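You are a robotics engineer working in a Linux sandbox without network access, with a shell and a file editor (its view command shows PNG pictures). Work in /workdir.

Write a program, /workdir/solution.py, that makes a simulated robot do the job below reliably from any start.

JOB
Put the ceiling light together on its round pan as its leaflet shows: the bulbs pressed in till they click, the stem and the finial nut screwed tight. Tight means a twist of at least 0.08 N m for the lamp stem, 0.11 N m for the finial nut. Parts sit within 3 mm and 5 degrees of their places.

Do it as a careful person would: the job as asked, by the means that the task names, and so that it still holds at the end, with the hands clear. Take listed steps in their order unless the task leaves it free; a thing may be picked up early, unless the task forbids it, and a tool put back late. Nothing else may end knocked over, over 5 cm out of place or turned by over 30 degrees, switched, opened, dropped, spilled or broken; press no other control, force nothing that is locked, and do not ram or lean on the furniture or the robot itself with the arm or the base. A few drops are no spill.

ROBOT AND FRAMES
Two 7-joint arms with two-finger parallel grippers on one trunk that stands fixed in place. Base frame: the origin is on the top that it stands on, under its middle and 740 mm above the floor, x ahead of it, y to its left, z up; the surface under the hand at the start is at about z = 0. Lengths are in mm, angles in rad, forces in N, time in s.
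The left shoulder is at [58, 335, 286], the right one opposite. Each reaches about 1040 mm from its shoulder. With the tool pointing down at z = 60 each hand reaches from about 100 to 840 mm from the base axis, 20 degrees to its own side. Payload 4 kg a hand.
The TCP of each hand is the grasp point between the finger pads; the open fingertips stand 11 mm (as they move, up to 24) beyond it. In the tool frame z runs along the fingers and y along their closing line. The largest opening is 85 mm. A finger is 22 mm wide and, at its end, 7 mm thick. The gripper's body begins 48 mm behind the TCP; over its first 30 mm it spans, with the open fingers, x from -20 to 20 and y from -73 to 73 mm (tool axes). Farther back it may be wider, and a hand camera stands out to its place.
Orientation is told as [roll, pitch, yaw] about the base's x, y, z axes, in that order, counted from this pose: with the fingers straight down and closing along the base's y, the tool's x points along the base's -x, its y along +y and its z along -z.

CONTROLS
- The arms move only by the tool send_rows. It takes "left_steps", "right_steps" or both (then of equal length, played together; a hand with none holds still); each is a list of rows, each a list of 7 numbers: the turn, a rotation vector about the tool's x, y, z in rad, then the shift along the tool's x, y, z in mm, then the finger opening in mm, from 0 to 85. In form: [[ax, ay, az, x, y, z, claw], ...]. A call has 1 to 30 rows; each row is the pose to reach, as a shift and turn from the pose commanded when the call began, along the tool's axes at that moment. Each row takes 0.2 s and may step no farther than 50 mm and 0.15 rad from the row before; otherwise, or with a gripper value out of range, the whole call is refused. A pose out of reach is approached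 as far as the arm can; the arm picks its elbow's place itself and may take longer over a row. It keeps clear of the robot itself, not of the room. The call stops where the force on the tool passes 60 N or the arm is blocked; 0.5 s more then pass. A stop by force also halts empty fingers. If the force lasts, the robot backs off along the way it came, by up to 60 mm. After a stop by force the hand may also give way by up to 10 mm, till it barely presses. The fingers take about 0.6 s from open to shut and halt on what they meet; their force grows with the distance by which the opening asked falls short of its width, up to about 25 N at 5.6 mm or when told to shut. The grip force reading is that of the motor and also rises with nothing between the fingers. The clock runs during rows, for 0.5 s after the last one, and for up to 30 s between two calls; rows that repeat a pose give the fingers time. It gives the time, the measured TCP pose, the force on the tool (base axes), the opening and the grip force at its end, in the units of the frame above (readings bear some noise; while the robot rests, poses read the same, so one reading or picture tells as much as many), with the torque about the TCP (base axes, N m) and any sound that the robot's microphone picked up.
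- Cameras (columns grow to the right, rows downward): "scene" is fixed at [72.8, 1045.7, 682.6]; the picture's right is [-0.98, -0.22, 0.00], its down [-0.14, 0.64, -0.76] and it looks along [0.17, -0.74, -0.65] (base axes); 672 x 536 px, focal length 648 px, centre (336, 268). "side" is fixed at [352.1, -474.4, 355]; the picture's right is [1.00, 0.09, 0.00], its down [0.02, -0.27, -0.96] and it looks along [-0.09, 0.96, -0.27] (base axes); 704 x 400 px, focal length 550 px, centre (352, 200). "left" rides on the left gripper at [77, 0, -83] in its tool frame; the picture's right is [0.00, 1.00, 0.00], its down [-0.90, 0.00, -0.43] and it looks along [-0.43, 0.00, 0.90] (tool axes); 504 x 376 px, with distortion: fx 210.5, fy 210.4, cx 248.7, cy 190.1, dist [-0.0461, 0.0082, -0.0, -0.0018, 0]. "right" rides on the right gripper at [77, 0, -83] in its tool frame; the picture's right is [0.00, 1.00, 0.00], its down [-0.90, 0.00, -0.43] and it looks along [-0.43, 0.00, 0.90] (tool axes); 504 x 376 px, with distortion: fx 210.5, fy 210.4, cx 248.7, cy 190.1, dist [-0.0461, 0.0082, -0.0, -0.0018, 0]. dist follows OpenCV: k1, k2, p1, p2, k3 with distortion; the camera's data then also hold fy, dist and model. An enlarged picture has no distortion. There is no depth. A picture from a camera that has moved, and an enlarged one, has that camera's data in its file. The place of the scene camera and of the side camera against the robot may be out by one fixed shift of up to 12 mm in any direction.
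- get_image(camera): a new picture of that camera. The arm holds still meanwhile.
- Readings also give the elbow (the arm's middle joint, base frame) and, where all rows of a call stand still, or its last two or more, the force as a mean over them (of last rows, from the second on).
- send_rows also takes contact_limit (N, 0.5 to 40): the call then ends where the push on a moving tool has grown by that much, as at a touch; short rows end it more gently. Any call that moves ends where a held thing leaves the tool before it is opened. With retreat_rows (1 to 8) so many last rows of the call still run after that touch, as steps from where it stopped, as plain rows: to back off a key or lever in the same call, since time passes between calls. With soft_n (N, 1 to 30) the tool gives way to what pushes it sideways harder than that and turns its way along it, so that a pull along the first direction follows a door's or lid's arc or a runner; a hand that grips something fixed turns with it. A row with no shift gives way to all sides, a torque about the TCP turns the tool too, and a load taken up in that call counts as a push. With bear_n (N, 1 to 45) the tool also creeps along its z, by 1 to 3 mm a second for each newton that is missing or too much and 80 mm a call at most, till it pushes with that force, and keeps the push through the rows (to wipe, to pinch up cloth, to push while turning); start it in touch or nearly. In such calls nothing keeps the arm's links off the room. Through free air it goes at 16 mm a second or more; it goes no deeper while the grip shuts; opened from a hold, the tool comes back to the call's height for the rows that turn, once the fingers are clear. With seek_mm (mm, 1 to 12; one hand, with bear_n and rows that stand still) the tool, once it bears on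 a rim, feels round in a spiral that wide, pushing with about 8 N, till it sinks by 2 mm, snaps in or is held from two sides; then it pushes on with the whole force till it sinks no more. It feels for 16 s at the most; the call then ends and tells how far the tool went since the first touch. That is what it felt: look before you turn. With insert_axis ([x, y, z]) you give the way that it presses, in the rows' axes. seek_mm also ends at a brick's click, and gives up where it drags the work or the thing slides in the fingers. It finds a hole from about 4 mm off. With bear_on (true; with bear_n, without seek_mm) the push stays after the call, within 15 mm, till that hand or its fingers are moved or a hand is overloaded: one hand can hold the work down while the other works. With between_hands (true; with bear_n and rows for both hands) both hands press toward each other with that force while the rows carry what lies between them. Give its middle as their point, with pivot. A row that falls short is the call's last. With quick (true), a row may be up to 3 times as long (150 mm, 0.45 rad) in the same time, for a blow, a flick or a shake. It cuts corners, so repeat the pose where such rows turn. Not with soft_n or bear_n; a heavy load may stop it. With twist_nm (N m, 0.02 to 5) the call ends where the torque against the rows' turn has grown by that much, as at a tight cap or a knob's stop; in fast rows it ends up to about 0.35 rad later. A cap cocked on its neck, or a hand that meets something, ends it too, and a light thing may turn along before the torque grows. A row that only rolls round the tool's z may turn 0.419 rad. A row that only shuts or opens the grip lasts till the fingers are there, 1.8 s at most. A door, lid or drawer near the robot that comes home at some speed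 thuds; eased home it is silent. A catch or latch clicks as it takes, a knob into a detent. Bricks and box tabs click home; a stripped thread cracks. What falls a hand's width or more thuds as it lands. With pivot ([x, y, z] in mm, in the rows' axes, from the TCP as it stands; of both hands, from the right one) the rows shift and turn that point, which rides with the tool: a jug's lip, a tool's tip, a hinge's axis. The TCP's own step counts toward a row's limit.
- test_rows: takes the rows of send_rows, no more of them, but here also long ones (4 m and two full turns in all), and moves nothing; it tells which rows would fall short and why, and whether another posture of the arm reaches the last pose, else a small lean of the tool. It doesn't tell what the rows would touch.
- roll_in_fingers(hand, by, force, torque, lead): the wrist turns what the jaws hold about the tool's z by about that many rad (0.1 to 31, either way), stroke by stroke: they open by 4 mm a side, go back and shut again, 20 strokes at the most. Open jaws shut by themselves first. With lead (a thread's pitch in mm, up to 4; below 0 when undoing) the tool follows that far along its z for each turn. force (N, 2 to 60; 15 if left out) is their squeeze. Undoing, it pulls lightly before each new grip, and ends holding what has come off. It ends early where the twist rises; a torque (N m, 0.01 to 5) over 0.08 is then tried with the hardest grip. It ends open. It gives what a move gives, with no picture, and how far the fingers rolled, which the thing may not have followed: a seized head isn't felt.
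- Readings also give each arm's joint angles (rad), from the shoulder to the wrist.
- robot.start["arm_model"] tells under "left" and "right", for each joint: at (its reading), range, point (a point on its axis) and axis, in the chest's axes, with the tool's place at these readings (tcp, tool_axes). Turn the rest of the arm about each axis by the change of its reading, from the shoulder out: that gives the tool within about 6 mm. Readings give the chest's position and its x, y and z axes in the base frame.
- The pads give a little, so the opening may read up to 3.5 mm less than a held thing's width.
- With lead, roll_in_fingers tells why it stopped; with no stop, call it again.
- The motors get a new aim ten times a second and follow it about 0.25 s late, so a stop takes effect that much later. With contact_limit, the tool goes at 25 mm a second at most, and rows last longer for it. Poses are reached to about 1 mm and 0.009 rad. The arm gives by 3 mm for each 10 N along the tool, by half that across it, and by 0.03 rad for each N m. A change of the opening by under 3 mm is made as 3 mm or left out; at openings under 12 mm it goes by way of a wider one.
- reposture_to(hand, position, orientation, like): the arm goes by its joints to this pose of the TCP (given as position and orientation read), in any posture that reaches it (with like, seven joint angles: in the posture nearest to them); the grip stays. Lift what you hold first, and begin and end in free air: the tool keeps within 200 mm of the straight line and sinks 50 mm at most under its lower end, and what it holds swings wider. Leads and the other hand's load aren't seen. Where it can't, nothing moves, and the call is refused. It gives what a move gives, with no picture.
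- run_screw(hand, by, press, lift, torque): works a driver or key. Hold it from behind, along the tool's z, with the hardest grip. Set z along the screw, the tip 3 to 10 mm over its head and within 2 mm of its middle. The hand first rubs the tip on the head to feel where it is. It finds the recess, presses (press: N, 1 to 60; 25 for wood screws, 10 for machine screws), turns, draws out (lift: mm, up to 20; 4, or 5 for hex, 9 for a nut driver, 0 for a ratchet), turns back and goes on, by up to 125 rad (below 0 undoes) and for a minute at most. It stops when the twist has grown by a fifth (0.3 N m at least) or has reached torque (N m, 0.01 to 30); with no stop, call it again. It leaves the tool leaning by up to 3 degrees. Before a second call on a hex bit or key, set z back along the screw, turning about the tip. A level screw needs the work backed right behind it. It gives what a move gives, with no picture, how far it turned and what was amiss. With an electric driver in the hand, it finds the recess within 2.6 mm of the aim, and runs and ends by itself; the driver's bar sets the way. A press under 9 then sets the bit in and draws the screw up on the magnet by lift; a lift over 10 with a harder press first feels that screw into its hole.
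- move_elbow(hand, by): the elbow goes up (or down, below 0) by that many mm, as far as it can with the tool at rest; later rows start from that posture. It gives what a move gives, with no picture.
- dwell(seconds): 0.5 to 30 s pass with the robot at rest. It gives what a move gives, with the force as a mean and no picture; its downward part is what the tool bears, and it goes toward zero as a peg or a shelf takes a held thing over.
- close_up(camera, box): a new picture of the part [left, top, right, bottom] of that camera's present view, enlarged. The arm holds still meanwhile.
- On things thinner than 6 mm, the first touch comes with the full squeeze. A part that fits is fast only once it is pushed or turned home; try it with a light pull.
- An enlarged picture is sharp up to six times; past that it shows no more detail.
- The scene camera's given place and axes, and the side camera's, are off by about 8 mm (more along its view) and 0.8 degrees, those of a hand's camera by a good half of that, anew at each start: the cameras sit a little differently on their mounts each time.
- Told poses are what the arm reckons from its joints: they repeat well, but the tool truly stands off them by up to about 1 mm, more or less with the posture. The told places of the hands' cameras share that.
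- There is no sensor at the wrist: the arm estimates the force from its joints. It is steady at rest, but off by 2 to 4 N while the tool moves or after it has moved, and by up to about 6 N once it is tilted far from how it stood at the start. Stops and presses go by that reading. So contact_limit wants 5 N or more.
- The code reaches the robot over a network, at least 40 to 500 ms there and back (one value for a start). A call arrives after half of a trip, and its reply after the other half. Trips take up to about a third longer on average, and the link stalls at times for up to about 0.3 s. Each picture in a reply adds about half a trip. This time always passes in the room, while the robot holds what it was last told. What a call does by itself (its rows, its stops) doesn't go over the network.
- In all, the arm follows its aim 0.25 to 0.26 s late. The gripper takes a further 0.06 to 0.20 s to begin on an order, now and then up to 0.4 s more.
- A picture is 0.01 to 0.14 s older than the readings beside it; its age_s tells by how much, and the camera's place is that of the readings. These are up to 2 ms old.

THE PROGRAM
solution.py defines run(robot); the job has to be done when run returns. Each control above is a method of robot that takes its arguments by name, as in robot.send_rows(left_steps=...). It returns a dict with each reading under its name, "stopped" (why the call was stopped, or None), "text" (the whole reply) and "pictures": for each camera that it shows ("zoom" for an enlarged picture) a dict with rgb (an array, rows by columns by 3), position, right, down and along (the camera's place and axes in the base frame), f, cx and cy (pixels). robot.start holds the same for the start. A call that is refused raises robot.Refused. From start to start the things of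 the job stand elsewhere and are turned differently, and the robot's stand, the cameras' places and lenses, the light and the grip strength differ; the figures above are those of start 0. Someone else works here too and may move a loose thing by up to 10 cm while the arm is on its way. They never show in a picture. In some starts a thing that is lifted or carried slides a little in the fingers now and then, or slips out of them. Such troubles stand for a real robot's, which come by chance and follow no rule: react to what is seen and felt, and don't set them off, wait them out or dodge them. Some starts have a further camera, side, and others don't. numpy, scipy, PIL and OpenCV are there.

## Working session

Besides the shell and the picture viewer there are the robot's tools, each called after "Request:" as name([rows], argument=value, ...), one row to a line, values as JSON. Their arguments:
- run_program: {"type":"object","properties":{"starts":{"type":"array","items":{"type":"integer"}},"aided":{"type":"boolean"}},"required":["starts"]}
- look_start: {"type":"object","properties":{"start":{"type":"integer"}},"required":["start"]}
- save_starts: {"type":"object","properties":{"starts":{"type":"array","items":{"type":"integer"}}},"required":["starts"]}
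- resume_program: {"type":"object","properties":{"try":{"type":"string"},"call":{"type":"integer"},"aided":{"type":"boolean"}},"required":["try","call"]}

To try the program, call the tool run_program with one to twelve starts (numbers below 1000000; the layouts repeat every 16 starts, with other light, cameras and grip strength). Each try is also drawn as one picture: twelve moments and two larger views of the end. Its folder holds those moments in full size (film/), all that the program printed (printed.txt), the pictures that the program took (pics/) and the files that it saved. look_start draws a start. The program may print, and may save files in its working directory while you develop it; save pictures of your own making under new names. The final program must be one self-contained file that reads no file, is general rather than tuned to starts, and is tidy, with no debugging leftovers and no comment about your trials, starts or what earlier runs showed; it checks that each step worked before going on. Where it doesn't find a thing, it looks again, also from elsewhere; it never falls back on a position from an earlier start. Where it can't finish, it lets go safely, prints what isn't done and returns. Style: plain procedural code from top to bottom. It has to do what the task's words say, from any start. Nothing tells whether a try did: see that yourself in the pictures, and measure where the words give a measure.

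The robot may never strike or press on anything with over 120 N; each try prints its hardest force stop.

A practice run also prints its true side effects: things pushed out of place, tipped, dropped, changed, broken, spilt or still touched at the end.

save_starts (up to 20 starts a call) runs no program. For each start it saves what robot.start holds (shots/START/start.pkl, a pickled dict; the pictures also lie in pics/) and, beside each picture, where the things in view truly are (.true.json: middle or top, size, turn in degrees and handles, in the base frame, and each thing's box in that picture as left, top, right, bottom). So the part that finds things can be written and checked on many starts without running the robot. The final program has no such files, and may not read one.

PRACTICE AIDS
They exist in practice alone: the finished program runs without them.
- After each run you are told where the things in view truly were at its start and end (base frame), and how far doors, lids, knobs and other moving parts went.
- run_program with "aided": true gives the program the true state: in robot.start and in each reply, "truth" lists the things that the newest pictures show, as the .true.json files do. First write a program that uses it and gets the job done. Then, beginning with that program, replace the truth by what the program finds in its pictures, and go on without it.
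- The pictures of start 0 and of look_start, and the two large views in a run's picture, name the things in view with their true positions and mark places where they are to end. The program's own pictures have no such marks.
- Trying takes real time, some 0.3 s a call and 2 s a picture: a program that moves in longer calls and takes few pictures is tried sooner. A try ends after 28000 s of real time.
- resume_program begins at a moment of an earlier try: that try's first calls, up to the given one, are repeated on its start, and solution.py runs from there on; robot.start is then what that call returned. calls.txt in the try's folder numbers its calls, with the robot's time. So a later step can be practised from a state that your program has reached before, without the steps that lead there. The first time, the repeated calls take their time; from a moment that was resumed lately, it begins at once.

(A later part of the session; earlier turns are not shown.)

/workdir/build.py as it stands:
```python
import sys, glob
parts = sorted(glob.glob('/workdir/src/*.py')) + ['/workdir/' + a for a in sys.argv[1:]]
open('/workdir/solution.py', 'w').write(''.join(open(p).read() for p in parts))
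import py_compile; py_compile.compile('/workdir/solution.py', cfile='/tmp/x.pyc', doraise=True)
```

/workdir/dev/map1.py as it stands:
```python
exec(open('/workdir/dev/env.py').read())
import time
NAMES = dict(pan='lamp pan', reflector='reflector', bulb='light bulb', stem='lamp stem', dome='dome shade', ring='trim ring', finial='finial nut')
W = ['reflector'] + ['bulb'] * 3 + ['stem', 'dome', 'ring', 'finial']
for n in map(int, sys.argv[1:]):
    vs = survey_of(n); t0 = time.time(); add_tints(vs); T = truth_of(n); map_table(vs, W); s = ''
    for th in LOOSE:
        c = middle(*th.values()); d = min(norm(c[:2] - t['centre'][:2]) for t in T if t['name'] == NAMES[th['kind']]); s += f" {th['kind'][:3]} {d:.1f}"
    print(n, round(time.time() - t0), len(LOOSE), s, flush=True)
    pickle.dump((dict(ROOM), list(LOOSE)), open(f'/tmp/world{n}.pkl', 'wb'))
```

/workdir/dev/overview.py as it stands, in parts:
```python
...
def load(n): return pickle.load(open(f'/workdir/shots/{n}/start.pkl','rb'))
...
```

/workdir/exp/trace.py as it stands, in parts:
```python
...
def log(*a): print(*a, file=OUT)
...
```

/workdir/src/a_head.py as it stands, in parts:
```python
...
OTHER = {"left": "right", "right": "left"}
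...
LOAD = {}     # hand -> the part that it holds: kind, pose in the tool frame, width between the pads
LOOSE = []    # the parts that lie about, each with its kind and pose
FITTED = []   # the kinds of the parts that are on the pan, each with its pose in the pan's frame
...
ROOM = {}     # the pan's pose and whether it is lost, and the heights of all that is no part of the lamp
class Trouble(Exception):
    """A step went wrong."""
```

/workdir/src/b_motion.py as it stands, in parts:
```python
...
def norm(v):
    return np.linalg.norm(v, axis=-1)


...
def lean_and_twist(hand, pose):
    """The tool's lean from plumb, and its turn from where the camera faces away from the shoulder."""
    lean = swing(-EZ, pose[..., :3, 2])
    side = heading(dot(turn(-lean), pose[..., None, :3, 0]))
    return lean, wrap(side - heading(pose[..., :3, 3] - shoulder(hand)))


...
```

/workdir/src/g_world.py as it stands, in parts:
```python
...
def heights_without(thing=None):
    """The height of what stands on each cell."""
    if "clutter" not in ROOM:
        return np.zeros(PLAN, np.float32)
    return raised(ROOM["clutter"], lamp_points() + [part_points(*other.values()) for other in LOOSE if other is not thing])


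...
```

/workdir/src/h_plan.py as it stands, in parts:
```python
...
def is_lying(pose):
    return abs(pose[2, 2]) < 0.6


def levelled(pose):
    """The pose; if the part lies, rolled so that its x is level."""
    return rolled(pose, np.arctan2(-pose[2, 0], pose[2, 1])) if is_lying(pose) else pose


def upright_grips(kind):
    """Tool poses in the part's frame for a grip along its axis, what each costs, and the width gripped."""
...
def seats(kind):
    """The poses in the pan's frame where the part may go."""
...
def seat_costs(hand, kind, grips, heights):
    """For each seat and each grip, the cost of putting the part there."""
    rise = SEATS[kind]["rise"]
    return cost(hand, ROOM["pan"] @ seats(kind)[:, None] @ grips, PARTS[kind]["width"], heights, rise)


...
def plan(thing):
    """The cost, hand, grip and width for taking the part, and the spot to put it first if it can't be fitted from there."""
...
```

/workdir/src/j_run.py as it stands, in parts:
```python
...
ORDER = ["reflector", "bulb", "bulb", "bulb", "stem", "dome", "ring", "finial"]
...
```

```bash
cd /workdir && cat > dev/plan2.py <<'E'
exec(open('/workdir/dev/env.py').read())
import time
for n in map(int, sys.argv[1:]):
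    r, l = pickle.load(open(f'/tmp/world{n}.pkl', 'rb')); ROOM.update(r); LOOSE[:] = l; FITTED[:] = []; s = ''; t0 = time.time()
    for kind in ORDER:
        for k in range(4):
            plans = [(plan(t), t) for t in LOOSE if t['kind'] == kind]
            if not plans: s += f' {kind} NONE'; break
            (c, h, hold, w, spot), t = min(plans, key=lambda p: p[0][0])
            s += f" {kind[:3]}:{h[0]}{norm(lean_and_twist(h, levelled(t['pose']) @ hold)[0]):.1f}/{c:.1f}" + "E" * int(w > 50)
            if spot is None: LOOSE[:] = [o for o in LOOSE if o is not t]; break
            t['pose'] = spot; s += '>'
        g, e, _ = upright_grips(kind); hh = OTHER[h] if is_lying(t['pose']) else h
        C = seat_costs(hh, kind, g, heights_without()) + e; i, j = np.unravel_index(C.argmin(), C.shape)
        if kind == 'bulb': s += f'[{e[j] / 2.5:.1f}]'
        FITTED.append((kind, seats(kind)[i]))
    print(n, s, flush=True)
E
export OMP_NUM_THREADS=1; (python3 dev/map1.py 0 1 2 3 4 5 6 7 > /tmp/m1.txt; python3 dev/plan2.py 0 1 2 3 4 5 6 7 > /tmp/p1.txt) & (python3 dev/map1.py 8 9 10 11 12 13 14 15 > /tmp/m2.txt;  python3 dev/plan2.py 8 9 10 11 12 13 14 15 > /tmp/p2.txt); wait; cat /tmp/m1.txt /tmp/m2.txt /tmp/p1.txt /tmp/p2.txt
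```

```text
0 21 8  ref 2.0 dom 1.5 ste 2.4 bul 2.2 bul 1.9 bul 2.1 fin 2.3 rin 2.6
1 20 8  ref 1.1 dom 0.4 ste 1.1 bul 0.9 bul 1.2 bul 1.6 fin 1.1 rin 0.7
2 21 8  ref 1.7 dom 0.9 ste 0.8 bul 1.0 bul 1.5 bul 1.1 fin 1.1 rin 1.1
3 22 8  ref 1.2 dom 0.5 ste 0.4 bul 0.8 bul 0.9 bul 0.9 fin 1.0 rin 0.6
4 23 8  ref 0.7 dom 1.3 ste 0.8 bul 0.7 bul 0.3 bul 0.7 fin 0.5 rin 0.7
5 23 8  ref 1.4 dom 1.0 ste 1.6 bul 1.3 bul 1.1 bul 1.7 fin 1.6 rin 1.2
6 21 8  ref 0.6 dom 0.6 ste 0.9 bul 1.8 bul 0.9 bul 0.5 fin 0.7 rin 0.9
7 21 8  ref 1.1 dom 1.3 ste 1.6 bul 2.0 bul 1.3 bul 1.2 fin 2.0 rin 1.4
8 20 8  ref 0.2 dom 1.1 ste 0.4 bul 0.8 bul 0.4 bul 0.2 fin 1.2 rin 1.4
9 21 8  ref 0.9 dom 1.4 ste 1.6 bul 1.7 bul 1.6 bul 1.6 fin 1.5 rin 1.9
10 22 8  ref 0.6 dom 1.1 ste 1.1 bul 0.7 bul 0.5 bul 0.6 fin 0.7 rin 0.5
11 23 8  ref 0.6 dom 0.4 ste 0.5 bul 0.1 bul 0.2 bul 0.4 fin 0.9 rin 0.3
12 22 8  ref 0.3 dom 1.1 ste 1.1 bul 1.1 bul 0.9 bul 0.2 fin 1.1 rin 1.2
13 22 8  ref 1.1 dom 0.5 ste 0.5 bul 0.8 bul 1.8 bul 3.3 fin 0.3 rin 0.6
14 24 8  ref 0.9 dom 0.7 ste 0.0 bul 0.8 bul 0.4 bul 0.5 fin 0.1 rin 0.6
15 22 8  ref 2.2 dom 1.1 ste 2.4 bul 2.9 bul 3.5 bul 2.7 fin 2.3 rin 1.9
0  ref:r0.1/0.4 bul:l0.0/0.1[0.0] bul:r0.0/0.4[0.1] bul:r0.0/3.0> bul:l0.0/0.4[0.1] ste:l0.0/3.9> ste:r0.0/1.4 dom:l0.1/0.5 rin:l0.1/0.3 fin:l0.0/2.8> fin:r0.0/0.2
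1  ref:l0.0/0.2 bul:l0.0/0.1[0.0] bul:l0.2/4.4> bul:l0.0/0.0[0.0] bul:l0.6/6.4E> bul:l0.0/0.0[0.0] ste:r0.0/0.0 dom:l0.0/0.0 rin:r0.0/0.0 fin:l0.0/0.1
2  ref:l0.1/0.4 bul:r0.0/0.0[0.0] bul:r0.0/0.1[0.0] bul:r0.0/0.4[0.0] ste:r0.0/0.0 dom:l0.1/0.3 rin:l0.0/0.1 fin:r0.0/0.0
3  ref:l0.0/0.1 bul:l0.0/1.2[0.0] bul:r0.0/2.6> bul:r0.0/0.0[0.0] bul:l0.2/3.2> bul:l0.0/0.0[0.0] ste:l0.0/0.0 dom:l0.0/0.0 rin:r0.0/0.0 fin:r0.0/0.1
4  ref:l0.4/1.4 bul:r0.0/0.0[0.0] bul:l0.0/2.4[0.4] bul:l0.0/2.8[0.6] ste:l0.0/0.0 dom:l0.0/0.0 rin:l0.0/0.0 fin:l0.0/2.6> fin:r0.0/0.0
5  ref:l0.3/0.7 bul:r0.3/3.2> bul:r0.0/0.1[0.0] bul:l0.1/4.4> bul:r0.0/0.3[0.0] bul:l0.0/5.5E> bul:r0.0/0.7[0.2] ste:l0.0/0.0 dom:l0.0/0.0 rin:l0.1/0.3 fin:l0.0/2.7> fin:r0.0/0.1
6  ref:l0.0/0.0 bul:r0.0/0.6[0.0] bul:r0.0/1.0[0.0] bul:l0.1/5.2E> bul:l0.0/0.1[0.0] ste:l0.0/0.0 dom:r0.0/0.0 rin:l0.0/0.0 fin:l0.0/0.6
7  ref:l0.0/0.2 bul:r0.0/0.0[0.0] bul:r0.0/0.1[0.0] bul:r0.0/2.6> bul:l0.0/0.0[0.0] ste:r0.0/0.0 dom:l0.1/0.3 rin:l0.0/0.0 fin:l0.0/0.1
8  ref:l0.1/0.5 bul:l0.0/0.0[0.0] bul:r0.0/0.1[0.0] bul:l0.0/0.5[0.0] ste:l0.0/0.0 dom:l0.0/0.2 rin:l0.0/0.0 fin:l0.0/0.1
9  ref:l0.1/0.3 bul:r0.0/0.1[0.0] bul:r0.0/1.6[0.0] bul:l0.0/2.9> bul:r0.0/0.4[0.1] ste:l0.0/0.0 dom:l0.0/0.0 rin:l0.0/0.0 fin:l0.0/2.7> fin:r0.0/0.1
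10  ref:l0.3/0.7 bul:r0.0/0.3[0.0] bul:l0.0/1.2[0.4] bul:l0.3/5.1E> bul:r0.0/0.8[0.2] ste:l0.0/1.2 dom:l0.0/0.3 rin:l0.0/0.0 fin:l0.0/2.7> fin:r0.0/0.0
11  ref:l0.0/0.1 bul:l0.0/0.0[0.0] bul:r0.0/0.2[0.0] bul:l0.0/2.6> bul:l0.0/0.0[0.0] ste:r0.0/0.0 dom:r0.0/0.0 rin:r0.0/0.0 fin:l0.0/0.0
12  ref:l0.0/0.1 bul:r0.0/0.0[0.0] bul:r0.0/0.6[0.0] bul:l0.0/1.2[0.0] ste:l0.0/0.0 dom:l0.0/0.0 rin:r0.0/0.0 fin:r0.0/0.0
13  ref:l0.0/0.1 bul:r0.1/1.2[0.0] bul:r0.0/1.2[0.0] bul:r0.1/3.3> bul:r0.0/0.0[0.0] ste:r0.0/0.0 dom:r0.0/0.0 rin:r0.0/0.0 fin:l0.0/1.2
14  ref:l0.1/0.4 bul:r0.0/0.2[0.0] bul:r0.1/3.4> bul:r0.0/0.2[0.0] bul:l0.4/5.4> bul:l0.0/0.6[0.2] ste:l0.0/0.2 dom:l0.0/0.0 rin:l0.0/0.1 fin:l0.0/2.6> fin:r0.0/0.0
15  ref:l0.2/1.0 bul:r0.0/0.2[0.0] bul:r0.0/1.0[0.1] bul:r0.0/1.6[0.2] ste:l0.0/0.1 dom:l0.0/0.0 rin:l0.0/0.0 fin:l0.0/2.6> fin:r0.0/0.0
```

```bash
cd /workdir && cat > exp/e1.py <<'E'

# forced failures, once each
FORCED = set()
_hover = hover
def hover(robot, hand, seat):
    _hover(robot, hand, seat)
    if LOAD[hand]['kind'] == 'bulb' and 'b' not in FORCED: FORCED.add('b'); log('!! FORCED'); raise Trouble('forced')
_twist = twist
def twist(robot, hand, by, **o):
    stopped, angle = _twist(robot, hand, by, **o)
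    if by > 0 and stopped and len(FITTED) not in FORCED: FORCED.add(len(FITTED)); log('!! FORCED'); return 'forced', angle
    return stopped, angle
E
python3 build.py exp/trace.py exp/e1.py
```

```text
(no output)
```

Request:
run_program(starts=[48,58,53,52])

```text
start 48: the program ran to its end; ended at 2471 s after 1188 calls; force stops 0; side effects: sign post1 tipped; sign post1 was pushed out of place; picture: runs/027_start48/film.png
truly, at the start (base frame, mm): lamp pan middle [238.0, 350.0, 15.0], turned -96.0 degrees; reflector middle [143.0, 122.0, 20.0], turned 164.0 degrees; dome shade middle [174.0, 603.0, 59.0], turned 10.0 degrees; trim ring middle [421.0, 505.0, 4.0], turned -91.0 degrees; light bulb middle [417.0, 504.0, 19.0], turned 83.0 degrees; light bulb middle [521.0, 134.0, 11.0], turned -31.0 degrees; light bulb middle [296.0, 121.0, 11.0], turned -180.0 degrees; lamp stem middle [419.0, 375.0, 68.0], turned -105.0 degrees; finial nut middle [480.0, 286.0, 13.0], turned 6.0 degrees; sign post middle [355.0, -20.0, 47.0], turned -90.0 degrees; zero tile middle [359.0, -108.0, 38.0], turned -90.0 degrees; ball cap middle [270.0, -25.0, 18.0], turned -90.0 degrees; leaflet middle [613.0, 404.0, 133.0], turned -89.0 degrees; nine tile middle [359.0, -160.0, 38.0], turned -90.0 degrees; bulb block middle [420.0, 210.0, 9.0], turned -90.0 degrees; stem block middle [419.0, 375.0, 13.0], turned -105.0 degrees
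truly, at the end (base frame, mm): lamp pan middle [243.0, 351.0, 15.0], turned -3.0 degrees; reflector middle [243.0, 352.0, 28.0], turned -3.0 degrees; dome shade middle [243.0, 353.0, 67.0], turned -44.0 degrees; trim ring middle [242.0, 351.0, 130.0], turned -112.0 degrees; light bulb middle [241.0, 308.0, 50.0], turned 177.0 degrees; light bulb middle [281.0, 371.0, 50.0], turned 177.0 degrees; light bulb middle [207.0, 375.0, 50.0], turned -3.0 degrees; lamp stem middle [243.0, 351.0, 78.0], turned -28.0 degrees; finial nut middle [362.0, 4.0, 13.0], turned 121.0 degrees; six tile middle [359.0, -472.0, 38.0], turned -90.0 degrees; three tile middle [359.0, -420.0, 38.0], turned -90.0 degrees
Setback: forced
Setback: the bulb didn't go down into its place
Setback: the stem slipped out of the left hand
Setback: the stem didn't come tight
Setback: the right hand didn't get hold of the finial
Setback: the finial slipped out of the left hand
Setback: the finial isn't where it was
Setback: no finial was seen
Setback: no finial was seen
Setback: the finial isn't where it was
Setback: no finial was seen
Setback: the finial isn't where it was
Setback: no finial was seen
Not fitted: finial nut

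start 58: the program ran to its end; ended at 1487 s after 538 calls; force stops 0; side effects: none; picture: runs/027_start58/film.png
truly, at the start (base frame, mm): lamp pan middle [222.0, 467.0, 15.0], turned 175.0 degrees; reflector middle [259.0, 210.0, 20.0], turned -6.0 degrees; dome shade middle [195.0, 746.0, 59.0], turned 156.0 degrees; trim ring middle [448.0, 612.0, 4.0], turned -72.0 degrees; light bulb middle [394.0, 730.0, 11.0], turned 31.0 degrees; light bulb middle [613.0, 285.0, 11.0], turned -25.0 degrees; light bulb middle [478.0, 192.0, 11.0], turned 77.0 degrees; lamp stem middle [468.0, 478.0, 68.0], turned -91.0 degrees; finial nut middle [404.0, 437.0, 13.0], turned -147.0 degrees; zero tile middle [359.0, -8.0, 38.0], turned -90.0 degrees; nine tile middle [359.0, -60.0, 38.0], turned -90.0 degrees; sign post middle [355.0, 80.0, 47.0], turned -90.0 degrees; five tile middle [359.0, -112.0, 38.0], turned -90.0 degrees; ball cap middle [270.0, 75.0, 18.0], turned -90.0 degrees; dollar tile middle [359.0, -164.0, 38.0], turned -90.0 degrees; leaflet middle [612.0, 537.0, 133.0], turned -90.0 degrees
truly, at the end (base frame, mm): lamp pan middle [218.0, 474.0, 15.0], turned -72.0 degrees; reflector middle [218.0, 474.0, 28.0], turned -72.0 degrees; dome shade middle [217.0, 473.0, 67.0], turned -111.0 degrees; trim ring middle [218.0, 475.0, 130.0], turned 43.0 degrees; light bulb middle [250.0, 445.0, 50.0], turned 108.0 degrees; light bulb middle [177.0, 461.0, 50.0], turned -71.0 degrees; lamp stem middle [218.0, 474.0, 79.0], turned 45.0 degrees; finial nut middle [218.0, 474.0, 153.0], turned 27.0 degrees; stem block middle [467.0, 477.0, 13.0], turned -91.0 degrees
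Setback: forced
Setback: the bulb didn't go down into its place
Setback: the stem didn't come tight
Setback: the finial didn't come tight

start 53: the program ran to its end; ended at 2110 s after 959 calls; force stops 5, the hardest at 90 N; side effects: sign tile1 tipped; sign post1 tipped; sign tile1 was pushed out of place; sign post1 was pushed out of place; light finial is still touched; picture: runs/027_start53/film.png
truly, at the start (base frame, mm): lamp pan middle [275.0, 439.0, 15.0], turned -93.0 degrees; reflector middle [197.0, 197.0, 20.0], turned 98.0 degrees; dome shade middle [258.0, 726.0, 59.0], turned -6.0 degrees; trim ring middle [337.0, 250.0, 4.0], turned -26.0 degrees; light bulb middle [462.0, 363.0, 11.0], turned 102.0 degrees; light bulb middle [414.0, 73.0, 11.0], turned 18.0 degrees; light bulb middle [469.0, 308.0, 11.0], turned 152.0 degrees; lamp stem middle [433.0, 425.0, 68.0], turned -100.0 degrees; finial nut middle [426.0, 756.0, 13.0], turned 57.0 degrees; leaflet middle [613.0, 456.0, 133.0], turned -92.0 degrees; sign post middle [355.0, 30.0, 47.0], turned -90.0 degrees; stem block middle [433.0, 425.0, 13.0], turned -100.0 degrees; zero tile middle [359.0, -58.0, 38.0], turned -90.0 degrees; ball cap middle [270.0, 25.0, 18.0], turned -90.0 degrees; nine tile middle [359.0, -110.0, 38.0], turned -90.0 degrees; five tile middle [359.0, -162.0, 38.0], turned -90.0 degrees
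truly, at the end (base frame, mm): lamp pan middle [419.0, 28.0, 29.0], turned 52.0 degrees; reflector middle [422.0, 28.0, 42.0], turned 52.0 degrees; dome shade middle [425.0, 29.0, 80.0], turned 91.0 degrees; trim ring middle [431.0, 30.0, 143.0], turned 156.0 degrees; light bulb middle [456.0, 1.0, 60.0], turned 52.0 degrees; light bulb middle [383.0, 12.0, 67.0], turned 52.0 degrees; light bulb middle [429.0, 71.0, 62.0], turned 52.0 degrees; lamp stem middle [426.0, 28.0, 92.0], turned 56.0 degrees; finial nut middle [434.0, 29.0, 170.0], turned -102.0 degrees; sign post middle [308.0, 53.0, 11.0], turned -127.0 degrees; nine tile middle [359.0, -110.0, 38.0], turned -90.0 degrees; zero tile middle [314.0, -62.0, 13.0], turned -81.0 degrees; ball cap middle [270.0, 25.0, 18.0], turned -90.0 degrees; five tile middle [359.0, -162.0, 38.0], turned -90.0 degrees; dollar tile middle [359.0, -214.0, 38.0], turned -90.0 degrees; bulb block middle [420.0, 260.0, 9.0], turned -90.0 degrees
Setback: the left hand didn't get hold of the reflector
Setback: forced
Setback: the left hand met something on its way down to the bulb
Setback: the bulb didn't go down into its place
Setback: the stem didn't come tight
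Setback: the finial didn't come tight
Setback: the lamp isn't where it was
Setback: the pan wasn't seen
Setback: the left arm stopped on its way: stopped in row 6 (left hand): the force on the tool passed its limit at 60 N (the readings are from after the stop); the commanded pose is now the measured one
Setback: the pan wasn't seen
Setback: the pan wasn't seen
Setback: the left arm stopped on its way: stopped in row 6 (left hand): the force on the tool passed its limit at 69 N (the readings are from after the stop); the commanded pose is now the measured one
Setback: the pan wasn't seen
Setback: the pan wasn't seen
Not fitted: finial nut

start 52: the program ran to its end; ended at 849 s after 344 calls; force stops 0; side effects: light stem is still touched; picture: runs/027_start52/film.png
truly, at the start (base frame, mm): lamp pan middle [277.0, 494.0, 15.0], turned -89.0 degrees; reflector middle [201.0, 301.0, 20.0], turned 87.0 degrees; dome shade middle [343.0, 776.0, 59.0], turned 92.0 degrees; trim ring middle [479.0, 582.0, 4.0], turned -105.0 degrees; light bulb middle [484.0, 300.0, 11.0], turned -17.0 degrees; light bulb middle [469.0, 402.0, 11.0], turned 63.0 degrees; light bulb middle [326.0, 299.0, 10.0], turned 175.0 degrees; lamp stem middle [439.0, 480.0, 68.0], turned -81.0 degrees; finial nut middle [411.0, 645.0, 13.0], turned 124.0 degrees; leaflet middle [619.0, 510.0, 133.0], turned -90.0 degrees; zero tile middle [359.0, -8.0, 38.0], turned -90.0 degrees; sign post middle [355.0, 80.0, 47.0], turned -90.0 degrees; stem block middle [439.0, 480.0, 13.0], turned -81.0 degrees; nine tile middle [359.0, -60.0, 38.0], turned -90.0 degrees; five tile middle [359.0, -112.0, 38.0], turned -90.0 degrees; ball cap middle [270.0, 75.0, 18.0],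 turned -90.0 degrees
truly, at the end (base frame, mm): lamp pan middle [257.0, 585.0, 239.0], turned -13.0 degrees; reflector middle [257.0, 585.0, 252.0], turned -12.0 degrees; dome shade middle [343.0, 776.0, 59.0], turned 92.0 degrees; trim ring middle [479.0, 582.0, 4.0], turned -105.0 degrees; light bulb middle [248.0, 543.0, 273.0], turned 167.0 degrees; light bulb middle [226.0, 614.0, 274.0], turned -12.0 degrees; light bulb middle [298.0, 597.0, 275.0], turned -12.0 degrees; lamp stem middle [257.0, 584.0, 306.0], turned -42.0 degrees; finial nut middle [411.0, 645.0, 13.0], turned 124.0 degrees; stem block middle [438.0, 479.0, 13.0], turned -81.0 degrees; leaflet middle [619.0, 510.0, 133.0], turned -90.0 degrees; six tile middle [359.0, -372.0, 38.0], turned -90.0 degrees
Setback: forced
Setback: the stem didn't come tight
Setback: the left arm stopped on its way: row 24 (row 24: joint 6, 7 at its end (1 is at the shoulder); short by 3.0 mm and 0.035 rad)
Setback: the left arm stopped on its way: row 2 (row 2: joint 6, 7 at its end (1 is at the shoulder); short by 8.0 mm and 0.122 rad)
Setback: the left arm stopped on its way: row 2 (row 2: joint 6, 7 at its end (1 is at the shoulder); short by 8.0 mm and 0.122 rad)
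Setback: the left arm stopped on its way: row 2 (row 2: joint 6, 7 at its end (1 is at the shoulder); short by 8.0 mm and 0.122 rad)
Setback: the left arm stopped on its way: row 2 (row 2: joint 6, 7 at its end (1 is at the shoulder); short by 8.0 mm and 0.122 rad)
Setback: the left arm stopped on its way: row 2 (row 2: joint 6, 7 at its end (1 is at the shoulder); short by 8.0 mm and 0.122 rad)
Setback: the left arm stopped on its way: row 2 (row 2: joint 6, 7 at its end (1 is at the shoulder); short by 8.0 mm and 0.122 rad)
Setback: the left arm stopped on its way: row 2 (row 2: joint 6, 7 at its end (1 is at the shoulder); short by 8.0 mm and 0.122 rad)
Not fitted: lamp stem, dome shade, trim ring, finial nut
```

```bash
cd /workdir; for s in 52 58; do echo --- $s; grep -E " roll|FORCED|TROUBLE" -A1 runs/027_start$s/log.txt | cut -c1-330 | grep -v "^--" | grep -vE "^==" | head -34; done
```

```text
--- 52
!! FORCED
!! TROUBLE in fit_load: forced
   #328 697.3 roll l [278.0, 495.3, 104.0] [-0.0, 0.0, -0.04] w33.6 F[2.2, 1.6, -0.5] q3 -1.3 q7 2.8  {'fingers rolled': 10.001, 'strokes': 4}
   #329 698.4 send l [277.3, 494.3, 102.9] [-0.0, 0.0, -0.04] w33.6 F[1.4, 1.5, -0.8] q3 -1.3 q7 2.8  
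   #330 749.7 roll l [277.5, 495.4, 101.1] [0.0, 0.01, 1.58] w33.2 F[2.2, -0.4, -1.1] q3 -1.0 q7 1.4 the twist at the wrist rose to the torque asked for {'fingers rolled': 8.395, 'strokes': 5}
!! FORCED
   #331 826.0 roll l [277.0, 496.8, 105.1] [-0.01, 0.0, 0.7] w34.4 F[0.1, 2.0, -1.7] q3 1.0 q7 -2.5  {'fingers rolled': -17.977, 'strokes': 6}
   #332 827.6 send l [277.0, 496.8, 105.1] [-0.0, 0.0, 0.7] w22.4 F[0.1, 1.4, -1.4] q3 1.0 q7 -2.5  
!! TROUBLE in screw_tight: the stem didn't come tight
!! TROUBLE in take_stock: the left arm stopped on its way: row 24 (row 24: joint 6, 7 at its end (1 is at the shoulder); short by 3.0 mm and 0.035 rad)
!! TROUBLE in take_stock: the left arm stopped on its way: row 2 (row 2: joint 6, 7 at its end (1 is at the shoulder); short by 8.0 mm and 0.122 rad)
!! TROUBLE in take_stock: the left arm stopped on its way: row 2 (row 2: joint 6, 7 at its end (1 is at the shoulder); short by 8.0 mm and 0.122 rad)
!! TROUBLE in take_stock: the left arm stopped on its way: row 2 (row 2: joint 6, 7 at its end (1 is at the shoulder); short by 8.0 mm and 0.122 rad)
!! TROUBLE in take_stock: the left arm stopped on its way: row 2 (row 2: joint 6, 7 at its end (1 is at the shoulder); short by 8.0 mm and 0.122 rad)
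!! TROUBLE in take_stock: the left arm stopped on its way: row 2 (row 2: joint 6, 7 at its end (1 is at the shoulder); short by 8.0 mm and 0.122 rad)
!! TROUBLE in take_stock: the left arm stopped on its way: row 2 (row 2: joint 6, 7 at its end (1 is at the shoulder); short by 8.0 mm and 0.122 rad)
!! TROUBLE in take_stock: the left arm stopped on its way: row 2 (row 2: joint 6, 7 at its end (1 is at the shoulder); short by 8.0 mm and 0.122 rad)
   #342 846.1 send l [259.0, 582.6, 329.1] [-0.01, -0.0, 2.14] w22.4 F[2.0, 0.2, -7.1] q3 2.3 q7 -3.1  {'left hand out of reach, approached as far as the arm can': 'row 2 (row 2: joint 6, 7 at its end (1 is at the shoulder); short by 8.0 mm and 0.122 rad)'}
--- 58
!! FORCED
!! TROUBLE in fit_load: forced
!! TROUBLE in set_on_lamp: the bulb didn't go down into its place
   #391 745.1 roll l [222.6, 468.4, 103.5] [-0.01, 0.0, 0.13] w32.9 F[-0.2, -0.8, -0.2] q3 -1.7 q7 2.3  {'fingers rolled': 10.001, 'strokes': 4}
   #392 746.0 send l [222.9, 467.1, 103.6] [-0.0, 0.0, 0.13] w32.9 F[1.0, -0.9, -0.8] q3 -1.7 q7 2.3  
   #393 798.2 roll l [221.3, 468.5, 101.9] [-0.0, 0.01, 1.57] w33.6 F[0.5, -0.6, 2.1] q3 -1.5 q7 1.0 the twist at the wrist rose to the torque asked for {'fingers rolled': 8.884, 'strokes': 5}
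!! FORCED
   #394 866.9 roll l [221.2, 468.1, 105.7] [0.0, -0.0, 0.7] w34.4 F[0.9, -0.5, 0.2] q3 0.5 q7 -2.9  {'fingers rolled': -14.853, 'strokes': 6}
   #395 868.3 send l [221.3, 468.1, 105.8] [0.0, -0.0, 0.7] w22.3 F[1.0, -0.6, 0.3] q3 0.5 q7 -2.9  
!! TROUBLE in screw_tight: the stem didn't come tight
   #409 935.4 roll l [224.9, 473.9, 106.2] [-0.0, -0.01, -0.56] w34.4 F[-0.3, -1.9, 2.9] q3 -1.8 q7 2.9  {'fingers rolled': 10.001, 'strokes': 4}
   #410 936.2 send l [223.3, 473.4, 105.2] [0.0, -0.0, -0.56] w34.4 F[0.9, 0.0, 2.6] q3 -1.8 q7 2.9  
   #411 985.8 roll l [223.6, 473.5, 103.7] [-0.0, -0.01, 2.56] w33.6 F[-0.9, 0.6, 3.3] q3 -1.0 q7 0.5 the twist at the wrist rose to the torque asked for {'fingers rolled': 7.138, 'strokes': 5}
   #412 987.0 send l [224.0, 473.8, 173.4] [-0.0, -0.01, 2.56] w33.6 F[0.7, -0.8, 0.1] q3 -1.5 q7 0.9  
   #513 1208.9 roll l [223.9, 473.4, 172.8] [-0.01, -0.01, -2.82] w38.4 F[0.5, -0.3, -0.4] q3 0.1 q7 0.4  {'fingers rolled': 10.001, 'strokes': 5}
   #514 1209.8 send l [223.8, 473.4, 172.7] [0.0, -0.0, -2.82] w38.4 F[1.2, -1.2, 0.8] q3 0.1 q7 0.4  
   #515 1255.9 roll l [224.4, 473.3, 170.8] [0.02, -0.01, 2.9] w38.4 F[0.7, 1.5, 1.2] q3 0.3 q7 1.0  {'fingers rolled': 10.001, 'strokes': 5}
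   #516 1256.8 send l [223.7, 473.5, 170.8] [0.0, 0.0, 2.9] w38.4 F[0.5, 0.5, 0.1] q3 0.3 q7 1.0  
   #517 1303.3 roll l [223.1, 473.6, 168.7] [-0.01, 0.01, 2.31] w38.4 F[1.1, 0.9, 0.2] q3 0.4 q7 1.6  {'fingers rolled': 10.001, 'strokes': 5}
   #518 1304.2 send l [224.0, 474.4, 168.7] [-0.0, -0.0, 2.31] w38.4 F[-0.7, 0.9, 1.2] q3 0.3 q7 1.6  
   #519 1318.9 roll l [223.1, 473.6, 168.2] [-0.0, 0.0, 2.62] w37.9 F[0.1, 1.0, 2.4] q3 0.3 q7 1.2 the twist at the wrist rose to the torque asked for {'fingers rolled': 0.489, 'strokes': 2}
!! FORCED
   #520 1387.1 roll l [223.6, 473.4, 170.5] [0.0, 0.01, 0.18] w39.1 F[0.0, -0.4, 2.0] q3 0.3 q7 -2.6  {'fingers rolled': -13.282, 'strokes': 6}
   #521 1388.5 send l [223.6, 473.4, 170.6] [0.0, 0.01, 0.18] w26.4 F[-0.3, -0.1, 2.3] q3 0.3 q7 -2.6  
!! TROUBLE in screw_tight: the finial didn't come tight
   #532 1451.0 roll l [216.9, 473.8, 169.5] [-0.01, -0.0, 2.68] w39.1 F[1.6, 1.5, 1.5] q3 0.4 q7 1.2  {'fingers rolled': 10.001, 'strokes': 5}
   #533 1451.9 send l [217.8, 474.9, 169.7] [-0.0, -0.0, 2.68] w39.1 F[-1.0, 0.3, 2.1] q3 0.4 q7 1.2  
   #534 1479.5 roll l [217.8, 473.9, 168.5] [-0.0, -0.0, 2.6] w39.1 F[0.8, -0.5, 1.8] q3 0.4 q7 1.3 the twist at the wrist rose to the torque asked for {'fingers rolled': 3.875, 'strokes': 3}
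   #535 1480.6 send l [217.7, 474.1, 238.3] [-0.01, -0.0, 2.6] w39.1 F[1.7, -0.6, 1.3] q3 0.3 q7 1.2  
```

```bash
cd /workdir && for s in 48 53; do echo --- $s; grep -nE "^==|!!|high| roll " runs/027_start$s/log.txt | sed -E 's/ after call//; s/F\[[^]]*\] q3.*q7 [-0-9.]+//; s/ \[[-0-9., ]+\] w/ w/' | cut -c1-190 | head -105; done
```

```text
--- 48
1:== take_stock [] 0
69:== pick ['reflector'] 91
82:== fit_load ['right'] 102
101:   high reflector 0.8
107:== pick ['bulb'] 119
119:== hand_over ['right'] 127
144:== fit_load ['left'] 145
153:!! FORCED
154:!! TROUBLE in fit_load: forced
155:== take_stock [] 150
159:== hand_back ['left'] 153
176:== hand_over ['right'] 169
200:== fit_load ['left'] 186
211:   high bulb 8.3
215:   high bulb 11.1
219:   high bulb 8.2
223:   high bulb 1.8
227:== pick ['bulb'] 205
242:== put_down ['right'] 217
248:== pick ['bulb'] 222
266:== hand_over ['left'] 237
292:== fit_load ['right'] 256
303:   high bulb 9.1
307:   high bulb 11.8
311:   high bulb 11.4
315:   high bulb 8.4
319:   high bulb 12.0
323:   high bulb 11.7
327:   high bulb 11.7
331:   high bulb 11.9
333:!! TROUBLE in set_on_lamp: the bulb didn't go down into its place
334:== take_stock [] 285
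339:== hand_back ['right'] 289
356:== hand_over ['left'] 305
380:== fit_load ['right'] 322
391:   high bulb 1.1
396:== pick ['bulb'] 333
411:== put_down ['left'] 346
418:== pick ['bulb'] 352
430:== hand_over ['left'] 362
459:== fit_load ['right'] 384
470:   high bulb 2.4
475:== pick ['stem'] 395
491:!! TROUBLE in pick: the stem slipped out of the left hand
492:== take_stock [] 409
538:== pick ['stem'] 477
549:== put_down ['left'] 486
555:== pick ['stem'] 491
572:== fit_load ['right'] 506
583:   high stem 0.6
584:   #514 1036.5 roll r [239.5, 348.4, 102.5] w33.3   {'fingers rolled': 10.001, 'strokes': 5}
586:   #516 1088.5 roll r [239.8, 348.8, 100.6] w33.7  the twist at the wrist rose to the torque asked for {'fingers rolled': 8.57, 'strokes': 6}
587:!! FORCED
588:   #517 1163.6 roll r [239.6, 347.9, 105.2] w32.3   {'fingers rolled': -15.708, 'strokes': 6}
590:!! TROUBLE in screw_tight: the stem didn't come tight
591:== take_stock [] 518
597:== fit_load ['right'] 523
609:   high stem 0.1
610:   #532 1244.3 roll r [243.6, 351.0, 103.3] w32.3   {'fingers rolled': 10.001, 'strokes': 4}
612:   #534 1283.0 roll r [243.7, 351.8, 102.5] w32.3  the twist at the wrist rose to the torque asked for {'fingers rolled': 5.69, 'strokes': 4}
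614:== pick ['dome'] 535
629:== fit_load ['left'] 548
643:   high dome 0.1
649:== pick ['ring'] 563
660:== fit_load ['left'] 572
671:   high ring 1.1
677:== pick ['finial'] 584
687:== put_down ['left'] 592
693:== pick ['finial'] 597
710:!! TROUBLE in pick: the right hand didn't get hold of the finial
711:== take_stock [] 612
756:== pick ['finial'] 682
767:== hand_over ['right'] 691
792:== fit_load ['left'] 709
794:!! TROUBLE in hover: the finial slipped out of the left hand
795:== take_stock [] 710
835:== pick ['finial'] 775
845:!! TROUBLE in sight_part: the finial isn't where it was
846:== take_stock [] 783
890:== pick ['finial'] 853
891:!! TROUBLE in pick: no finial was seen
892:== take_stock [] 853
929:== pick ['finial'] 916
930:!! TROUBLE in pick: no finial was seen
931:== take_stock [] 916
968:== pick ['finial'] 978
977:!! TROUBLE in sight_part: the finial isn't where it was
978:== take_stock [] 985
1020:== pick ['finial'] 1053
1021:!! TROUBLE in pick: no finial was seen
1022:== take_stock [] 1053
1063:== pick ['finial'] 1119
1070:!! TROUBLE in sight_part: the finial isn't where it was
1071:== take_stock [] 1124
1109:== pick ['finial'] 1188
1110:!! TROUBLE in pick: no finial was seen
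--- 53
1:== take_stock [] 0
75:== pick ['reflector'] 96
88:!! TROUBLE in pick: the left hand didn't get hold of the reflector
89:== take_stock [] 107
135:== pick ['reflector'] 171
148:== fit_load ['left'] 182
170:   high reflector 0.0
176:== pick ['bulb'] 202
193:== put_down ['right'] 215
199:== pick ['bulb'] 220
212:== hand_over ['right'] 229
241:== fit_load ['left'] 251
250:!! FORCED
251:!! TROUBLE in fit_load: forced
252:== take_stock [] 256
256:== hand_back ['left'] 259
273:== hand_over ['right'] 275
297:== fit_load ['left'] 292
308:   high bulb 1.5
312:== pick ['bulb'] 302
324:== put_down ['left'] 311
331:== pick ['bulb'] 317
347:== hand_over ['right'] 330
372:== fit_load ['left'] 348
383:   high bulb 1.8
387:== pick ['bulb'] 358
395:!! TROUBLE in pick: the left hand met something on its way down to the bulb
396:== take_stock [] 364
442:== pick ['bulb'] 431
452:== put_down ['left'] 439
459:== pick ['bulb'] 445
474:== hand_over ['right'] 458
499:== fit_load ['left'] 476
510:   high bulb 10.9
514:   high bulb 8.9
518:   high bulb 11.3
522:   high bulb 11.3
526:   high bulb 11.3
530:   high bulb 11.0
534:   high bulb 11.3
538:   high bulb 11.5
540:!! TROUBLE in set_on_lamp: the bulb didn't go down into its place
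541:== take_stock [] 505
545:== hand_back ['left'] 508
562:== hand_over ['right'] 524
586:== fit_load ['left'] 541
598:   high bulb 0.9
602:== pick ['stem'] 552
613:== fit_load ['left'] 561
624:   high stem -0.6
625:   #569 1021.5 roll l [275.7, 442.1, 106.0] w33.6   {'fingers rolled': 10.001, 'strokes': 4}
627:   #571 1074.0 roll l [274.6, 442.0, 103.4] w33.3  the twist at the wrist rose to the torque asked for {'fingers rolled': 8.971, 'strokes': 5}
628:!! FORCED
629:   #572 1151.2 roll l [273.6, 443.2, 107.7] w34.4   {'fingers rolled': -17.977, 'strokes': 6}
631:!! TROUBLE in screw_tight: the stem didn't come tight
632:== take_stock [] 573
636:== fit_load ['left'] 576
647:   high stem -0.3
648:   #584 1209.5 roll l [277.2, 446.1, 108.3] w34.4   {'fingers rolled': 10.001, 'strokes': 4}
650:   #586 1265.3 roll l [276.3, 445.0, 104.7] w34.4   {'fingers rolled': 10.001, 'strokes': 5}
652:   #588 1278.3 roll l [275.2, 445.9, 104.9] w34.4  the twist at the wrist rose to the torque asked for {'fingers rolled': 0.209, 'strokes': 2}
654:== pick ['dome'] 589
665:== fit_load ['left'] 598
681:   high dome 0.2
687:== pick ['ring'] 615
698:== fit_load ['left'] 624
709:   high ring 1.5
715:== pick ['finial'] 636
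725:== put_down ['left'] 644
732:== pick ['finial'] 650
747:== hand_over ['right'] 663
771:== fit_load ['left'] 680
782:   high finial 1.5
783:   #688 1499.0 roll l [275.9, 444.6, 171.0] w38.4   {'fingers rolled': 10.001, 'strokes': 5}
785:   #690 1546.1 roll l [275.1, 444.9, 168.5] w38.1   {'fingers rolled': 10.001, 'strokes': 5}
787:   #692 1592.7 roll l [275.2, 445.1, 166.1] w38.1   {'fingers rolled': 10.001, 'strokes': 4}
789:   #694 1608.2 roll l [275.0, 445.4, 165.7] w38.1  the twist at the wrist rose to the torque asked for {'fingers rolled': 0.471, 'strokes': 2}
790:!! FORCED
791:   #695 1685.2 roll l [274.9, 445.1, 169.8] w38.7   {'fingers rolled': -16.93, 'strokes': 6}
793:!! TROUBLE in screw_tight: the finial didn't come tight
794:== take_stock [] 696
798:== fit_load ['left'] 699
802:!! TROUBLE in sight_lamp: the lamp isn't where it was
803:== take_stock [] 703
831:!! TROUBLE in find_pan: the pan wasn't seen
832:== take_stock [] 750
833:== put_down ['left'] 750
837:!! TROUBLE in put_down: the left arm stopped on its way: stopped in row 6 (left hand): the force on the tool passed its limit at 60 N (the readings are from after the stop); the commande
838:== take_stock [] 753
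868:!! TROUBLE in find_pan: the pan wasn't seen
869:== take_stock [] 802
894:!! TROUBLE in find_pan: the pan wasn't seen
895:== take_stock [] 846
896:== put_down ['left'] 846
900:!! TROUBLE in put_down: the left arm stopped on its way: stopped in row 6 (left hand): the force on the tool passed its limit at 69 N (the readings are from after the stop); the commande
901:== take_stock [] 849
931:!! TROUBLE in find_pan: the pan wasn't seen
932:== take_stock [] 898
957:!! TROUBLE in find_pan: the pan wasn't seen
958:== put_down ['left'] 942
962:!! TROUBLE in put_down: the left arm stopped on its way: stopped in row 6 (left hand): the force on the tool passed its limit at 66 N (the readings are from after the stop); the commande
967:== put_down ['left'] 949
971:!! TROUBLE in put_down: the left arm stopped on its way: stopped in row 6 (left hand): the force on the tool passed its limit at 68 N (the readings are from after the stop); the commande
976:== put_down ['left'] 956
980:!! TROUBLE in put_down: the left arm stopped on its way: stopped in row 7 (left hand): the force on the tool passed its limit at 90 N (the readings are from after the stop); the commande
```

```bash
cd /workdir && sed -n '280,333p;370,392p' runs/027_start48/log.txt | grep -E "fit|rel|high|contact" | sed -E 's/ q3.*//' | cut -c1-170; echo; sed -n '783,795p' runs/027_start48/log.txt | cut -c1-250;  sed -n '700,710p' runs/027_start48/log.txt | cut -c1-200
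```

```text
   #249 471.2 send{'contact_limit': 6} r [381.5, -36.1, 255.9] [-0.79, -0.0, 3.14] w35.6 F[-1.0, -4.2, 1.0]
      fit f253_045_sight_load share 0.76 [379.9, 7.0, 214.6] [31.6, -40.9, 98.2] moved [-0.7, 2.2, 0.3]
      fit f253_046_sight_load share 0.75 [379.9, 6.8, 214.5] [31.7, -40.9, 98.2] moved [0.1, 3.5, 1.6]
      fit f253_047_sight_load share 0.75 [379.9, 6.8, 214.5] [31.7, -40.9, 98.2] moved [0.1, 3.5, 1.6]
      rel [0.1, 0.0, 58.3] [110.0, -142.3, -0.1]
== fit_load ['right'] after call 256
      fit f259_048_sight_lamp share 0.84 [238.5, 350.5, 0.5] [0.0, -0.0, -96.4] moved [0.1, 0.1, 1.0]
      fit f260_049_sight_lamp share 0.59 [238.3, 350.5, 0.3] [0.0, -0.0, -96.6] moved [-0.2, 0.0, -0.2]
      fit f261_050_sight_load share 0.85 [258.4, 310.9, 59.6] [0.7, -0.9, -96.5] moved [1.6, -0.7, -3.5]
      fit f261_051_sight_load share 0.85 [258.6, 310.8, 58.7] [0.3, 0.0, -96.5] moved [-0.4, 0.1, 0.9]
      fit f261_052_sight_load share 0.89 [258.5, 310.9, 60.5] [1.3, -2.0, -96.5] moved [-1.1, 0.4, -0.5]
      rel [-1.6, -0.0, 61.8] [-109.7, 141.9, -0.7]
   #263 498.8 send{'contact_limit': 6} r [254.5, 311.0, 89.9] [-0.0, 0.02, -0.37] w20.5 F[0.1, 0.9, 3.5]
   high bulb 9.1
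   #266 502.4 send{'contact_limit': 6} r [254.9, 311.9, 92.6] [0.0, 0.01, -0.26] w20.5 F[0.9, -2.5, 1.3]
   high bulb 11.8
   #269 506.5 send{'contact_limit': 6} r [253.9, 311.2, 92.2] [-0.0, 0.01, -0.49] w20.5 F[0.3, 0.3, 0.9]
   high bulb 11.4
   #272 510.5 send{'contact_limit': 6} r [254.2, 310.8, 89.2] [-0.0, 0.02, -0.37] w20.5 F[2.0, 1.1, 1.6]
   high bulb 8.4
   #275 514.6 send{'contact_limit': 6} r [256.4, 312.4, 92.8] [0.0, 0.01, -0.25] w20.5 F[0.2, -1.1, 3.1]
   high bulb 12.0
   #278 518.6 send{'contact_limit': 6} r [253.5, 310.0, 92.5] [0.0, 0.02, -0.48] w20.5 F[1.2, -0.1, 2.7]
   high bulb 11.7
   #281 522.3 send{'contact_limit': 6} r [255.9, 311.9, 92.5] [0.0, 0.02, -0.38] w20.5 F[-0.9, 1.2, 1.3]
   high bulb 11.7
   #284 525.9 send{'contact_limit': 6} r [253.6, 311.7, 92.7] [0.0, 0.01, -0.24] w20.5 F[0.2, 1.4, 2.5]
   high bulb 11.9
      fit f319_058_sight_load share 0.79 [380.6, 3.2, 213.6] [36.0, -32.9, 80.2] moved [0.2, 0.0, -0.2]
      fit f319_059_sight_load share 0.80 [380.6, 3.2, 213.6] [36.0, -32.9, 80.2] moved [0.2, 0.0, -0.2]
      fit f319_060_sight_load share 0.78 [380.6, 3.1, 213.5] [36.0, -32.9, 80.2] moved [-0.5, 1.8, 0.6]
      rel [-0.1, 0.0, 57.9] [-143.3, 108.9, -0.2]
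== fit_load ['right'] after call 322
      fit f325_061_sight_lamp share 0.82 [240.0, 348.6, 0.3] [0.0, -0.0, -96.5] moved [-0.3, 0.0, 0.0]
      fit f326_062_sight_lamp share 0.67 [239.8, 348.7, 0.1] [0.0, -0.0, -96.4] moved [-0.2, 0.1, -0.2]
      fit f327_063_sight_load share 0.89 [255.6, 310.2, 61.5] [-0.7, -1.1, 83.4] moved [0.6, 0.2, -0.5]
      fit f327_064_sight_load share 0.85 [255.6, 310.2, 61.5] [-0.7, -1.1, 83.4] moved [-0.1, 0.1, -1.3]
      fit f327_065_sight_load share 0.89 [255.6, 310.2, 61.1] [-0.9, -1.4, 83.4] moved [-0.6, -0.0, -3.9]
      rel [0.6, -0.0, 58.5] [142.7, -108.5, -1.7]
   #329 617.7 send{'contact_limit': 6} r [257.3, 309.2, 78.5] [0.0, -0.02, -2.99] w20.8 F[0.6, -2.1, 3.6]
   high bulb 1.1
   #330 619.1 send{'contact_limit': 18} r [257.3, 309.5, 78.1] [0.0, -0.02, -2.99] w20.8 F[-0.8, -6.8, 15.7]

   #704 1618.0 send r [381.3, -0.7, 239.5] [0.0, -0.79, 1.57] w30.4 F[2.2, -0.9, -2.4] q3 -0.1 q7 -1.1  
   #705 1619.2 send r [380.3, -43.0, 282.1] [0.0, -0.79, 1.58] w30.4 F[0.0, 0.1, -1.0] q3 -0.1 q7 -1.2  
      fit f706_118_sight_load share 0.72 [381.1, 9.4, 232.5] [1.0, 67.1, 167.0] moved [-0.8, -0.6, 0.6]
      fit f706_119_sight_load share 0.70 [381.1, 9.4, 232.5] [-0.8, -67.2, -167.0] moved [-0.1, -1.9, 0.8]
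      fit f706_120_sight_load share 0.70 [381.1, 9.4, 232.5] [-0.8, -67.2, -167.0] moved [-0.1, -1.9, 0.8]
      rel [-0.2, -0.3, 35.1] [0.0, 179.5, 1.1]
   #707 1624.3 send r [317.8, -384.1, 330.9] [-0.13, -0.36, 1.94] w30.4 F[0.5, 2.1, -1.2] q3 0.3 q7 -0.6  
   #708 1628.0 send r [259.3, -701.0, 330.9] [0.0, -0.0, 2.24] w30.4 F[0.2, 2.9, 0.1] q3 0.5 q7 0.3  
   #709 1629.0 send r [259.4, -700.5, 331.1] [0.0, 0.0, 2.24] w30.4 F[0.2, 3.0, 0.2] q3 0.5 q7 0.3  
== fit_load ['left'] after call 709
   #710 1630.7 send l [357.8, 89.0, 256.9] [0.64, 0.11, 3.0] w0.0 F[-0.5, -1.1, -0.5] q3 0.0 q7 0.5 stopped in row 5 (left hand): the held thing left the tool; the commanded pose is now the measured one {'heard': 'thud, thud'}
!! TROUBLE in hover: the finial slipped out of the left hand
== take_stock [] after call 710
   #603 1416.1 send r [330.0, -319.6, 330.7] [-0.0, -0.0, -2.4] w30.4 F[0.3, -2.3, 1.5] q3 -0.5 q7 0.8  
   #604 1420.0 send r [399.7, 58.7, 329.6] [-0.01, 0.0, -1.05] w30.4 F[1.1, 0.2, 0.6] q3 -0.9 q7 0.9  
   #605 1421.0 send r [399.8, 58.2, 330.0] [-0.0, 0.0, -1.05] w30.4 F[-0.4, 0.3, 0.8] q3 -0.9 q7 0.9  
   #606 1424.4 repo r [399.2, 58.7, 330.0] [0.0, 0.0, -1.05] w30.4 F[0.2, 1.0, -2.0] q3 0.1 q7 1.3  
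   #607 1426.4 send r [399.3, 58.7, 96.3] [0.0, 0.0, -1.05] w30.4 F[0.6, 0.9, 1.1] q3 0.0 q7 1.3  
      fit f608_112_sight_part share 0.79 [400.3, 57.9, 12.6] [94.6, -13.2, 57.4] moved [0.1, 0.2, 0.0]
   #609 1428.1 send r [399.3, 58.9, 89.8] [0.0, 0.0, -1.06] w30.4 F[0.5, 1.3, 2.2] q3 0.1 q7 1.3  
   #610 1433.3 send{'contact_limit': 6} r [399.3, 59.0, 24.9] [0.0, 0.0, -1.06] w30.4 F[0.6, -0.5, 0.4] q3 0.1 q7 1.3  
   #611 1434.7 send r [399.3, 59.0, 24.9] [0.0, 0.0, -1.06] w0.0 F[0.5, -0.6, 0.4] q3 0.1 q7 1.3  
   #612 1436.3 send r [399.3, 59.0, 24.9] [0.0, 0.0, -1.06] w37.0 F[0.5, -0.5, 0.3] q3 0.1 q7 1.3  
!! TROUBLE in pick: the right hand didn't get hold of the finial
```

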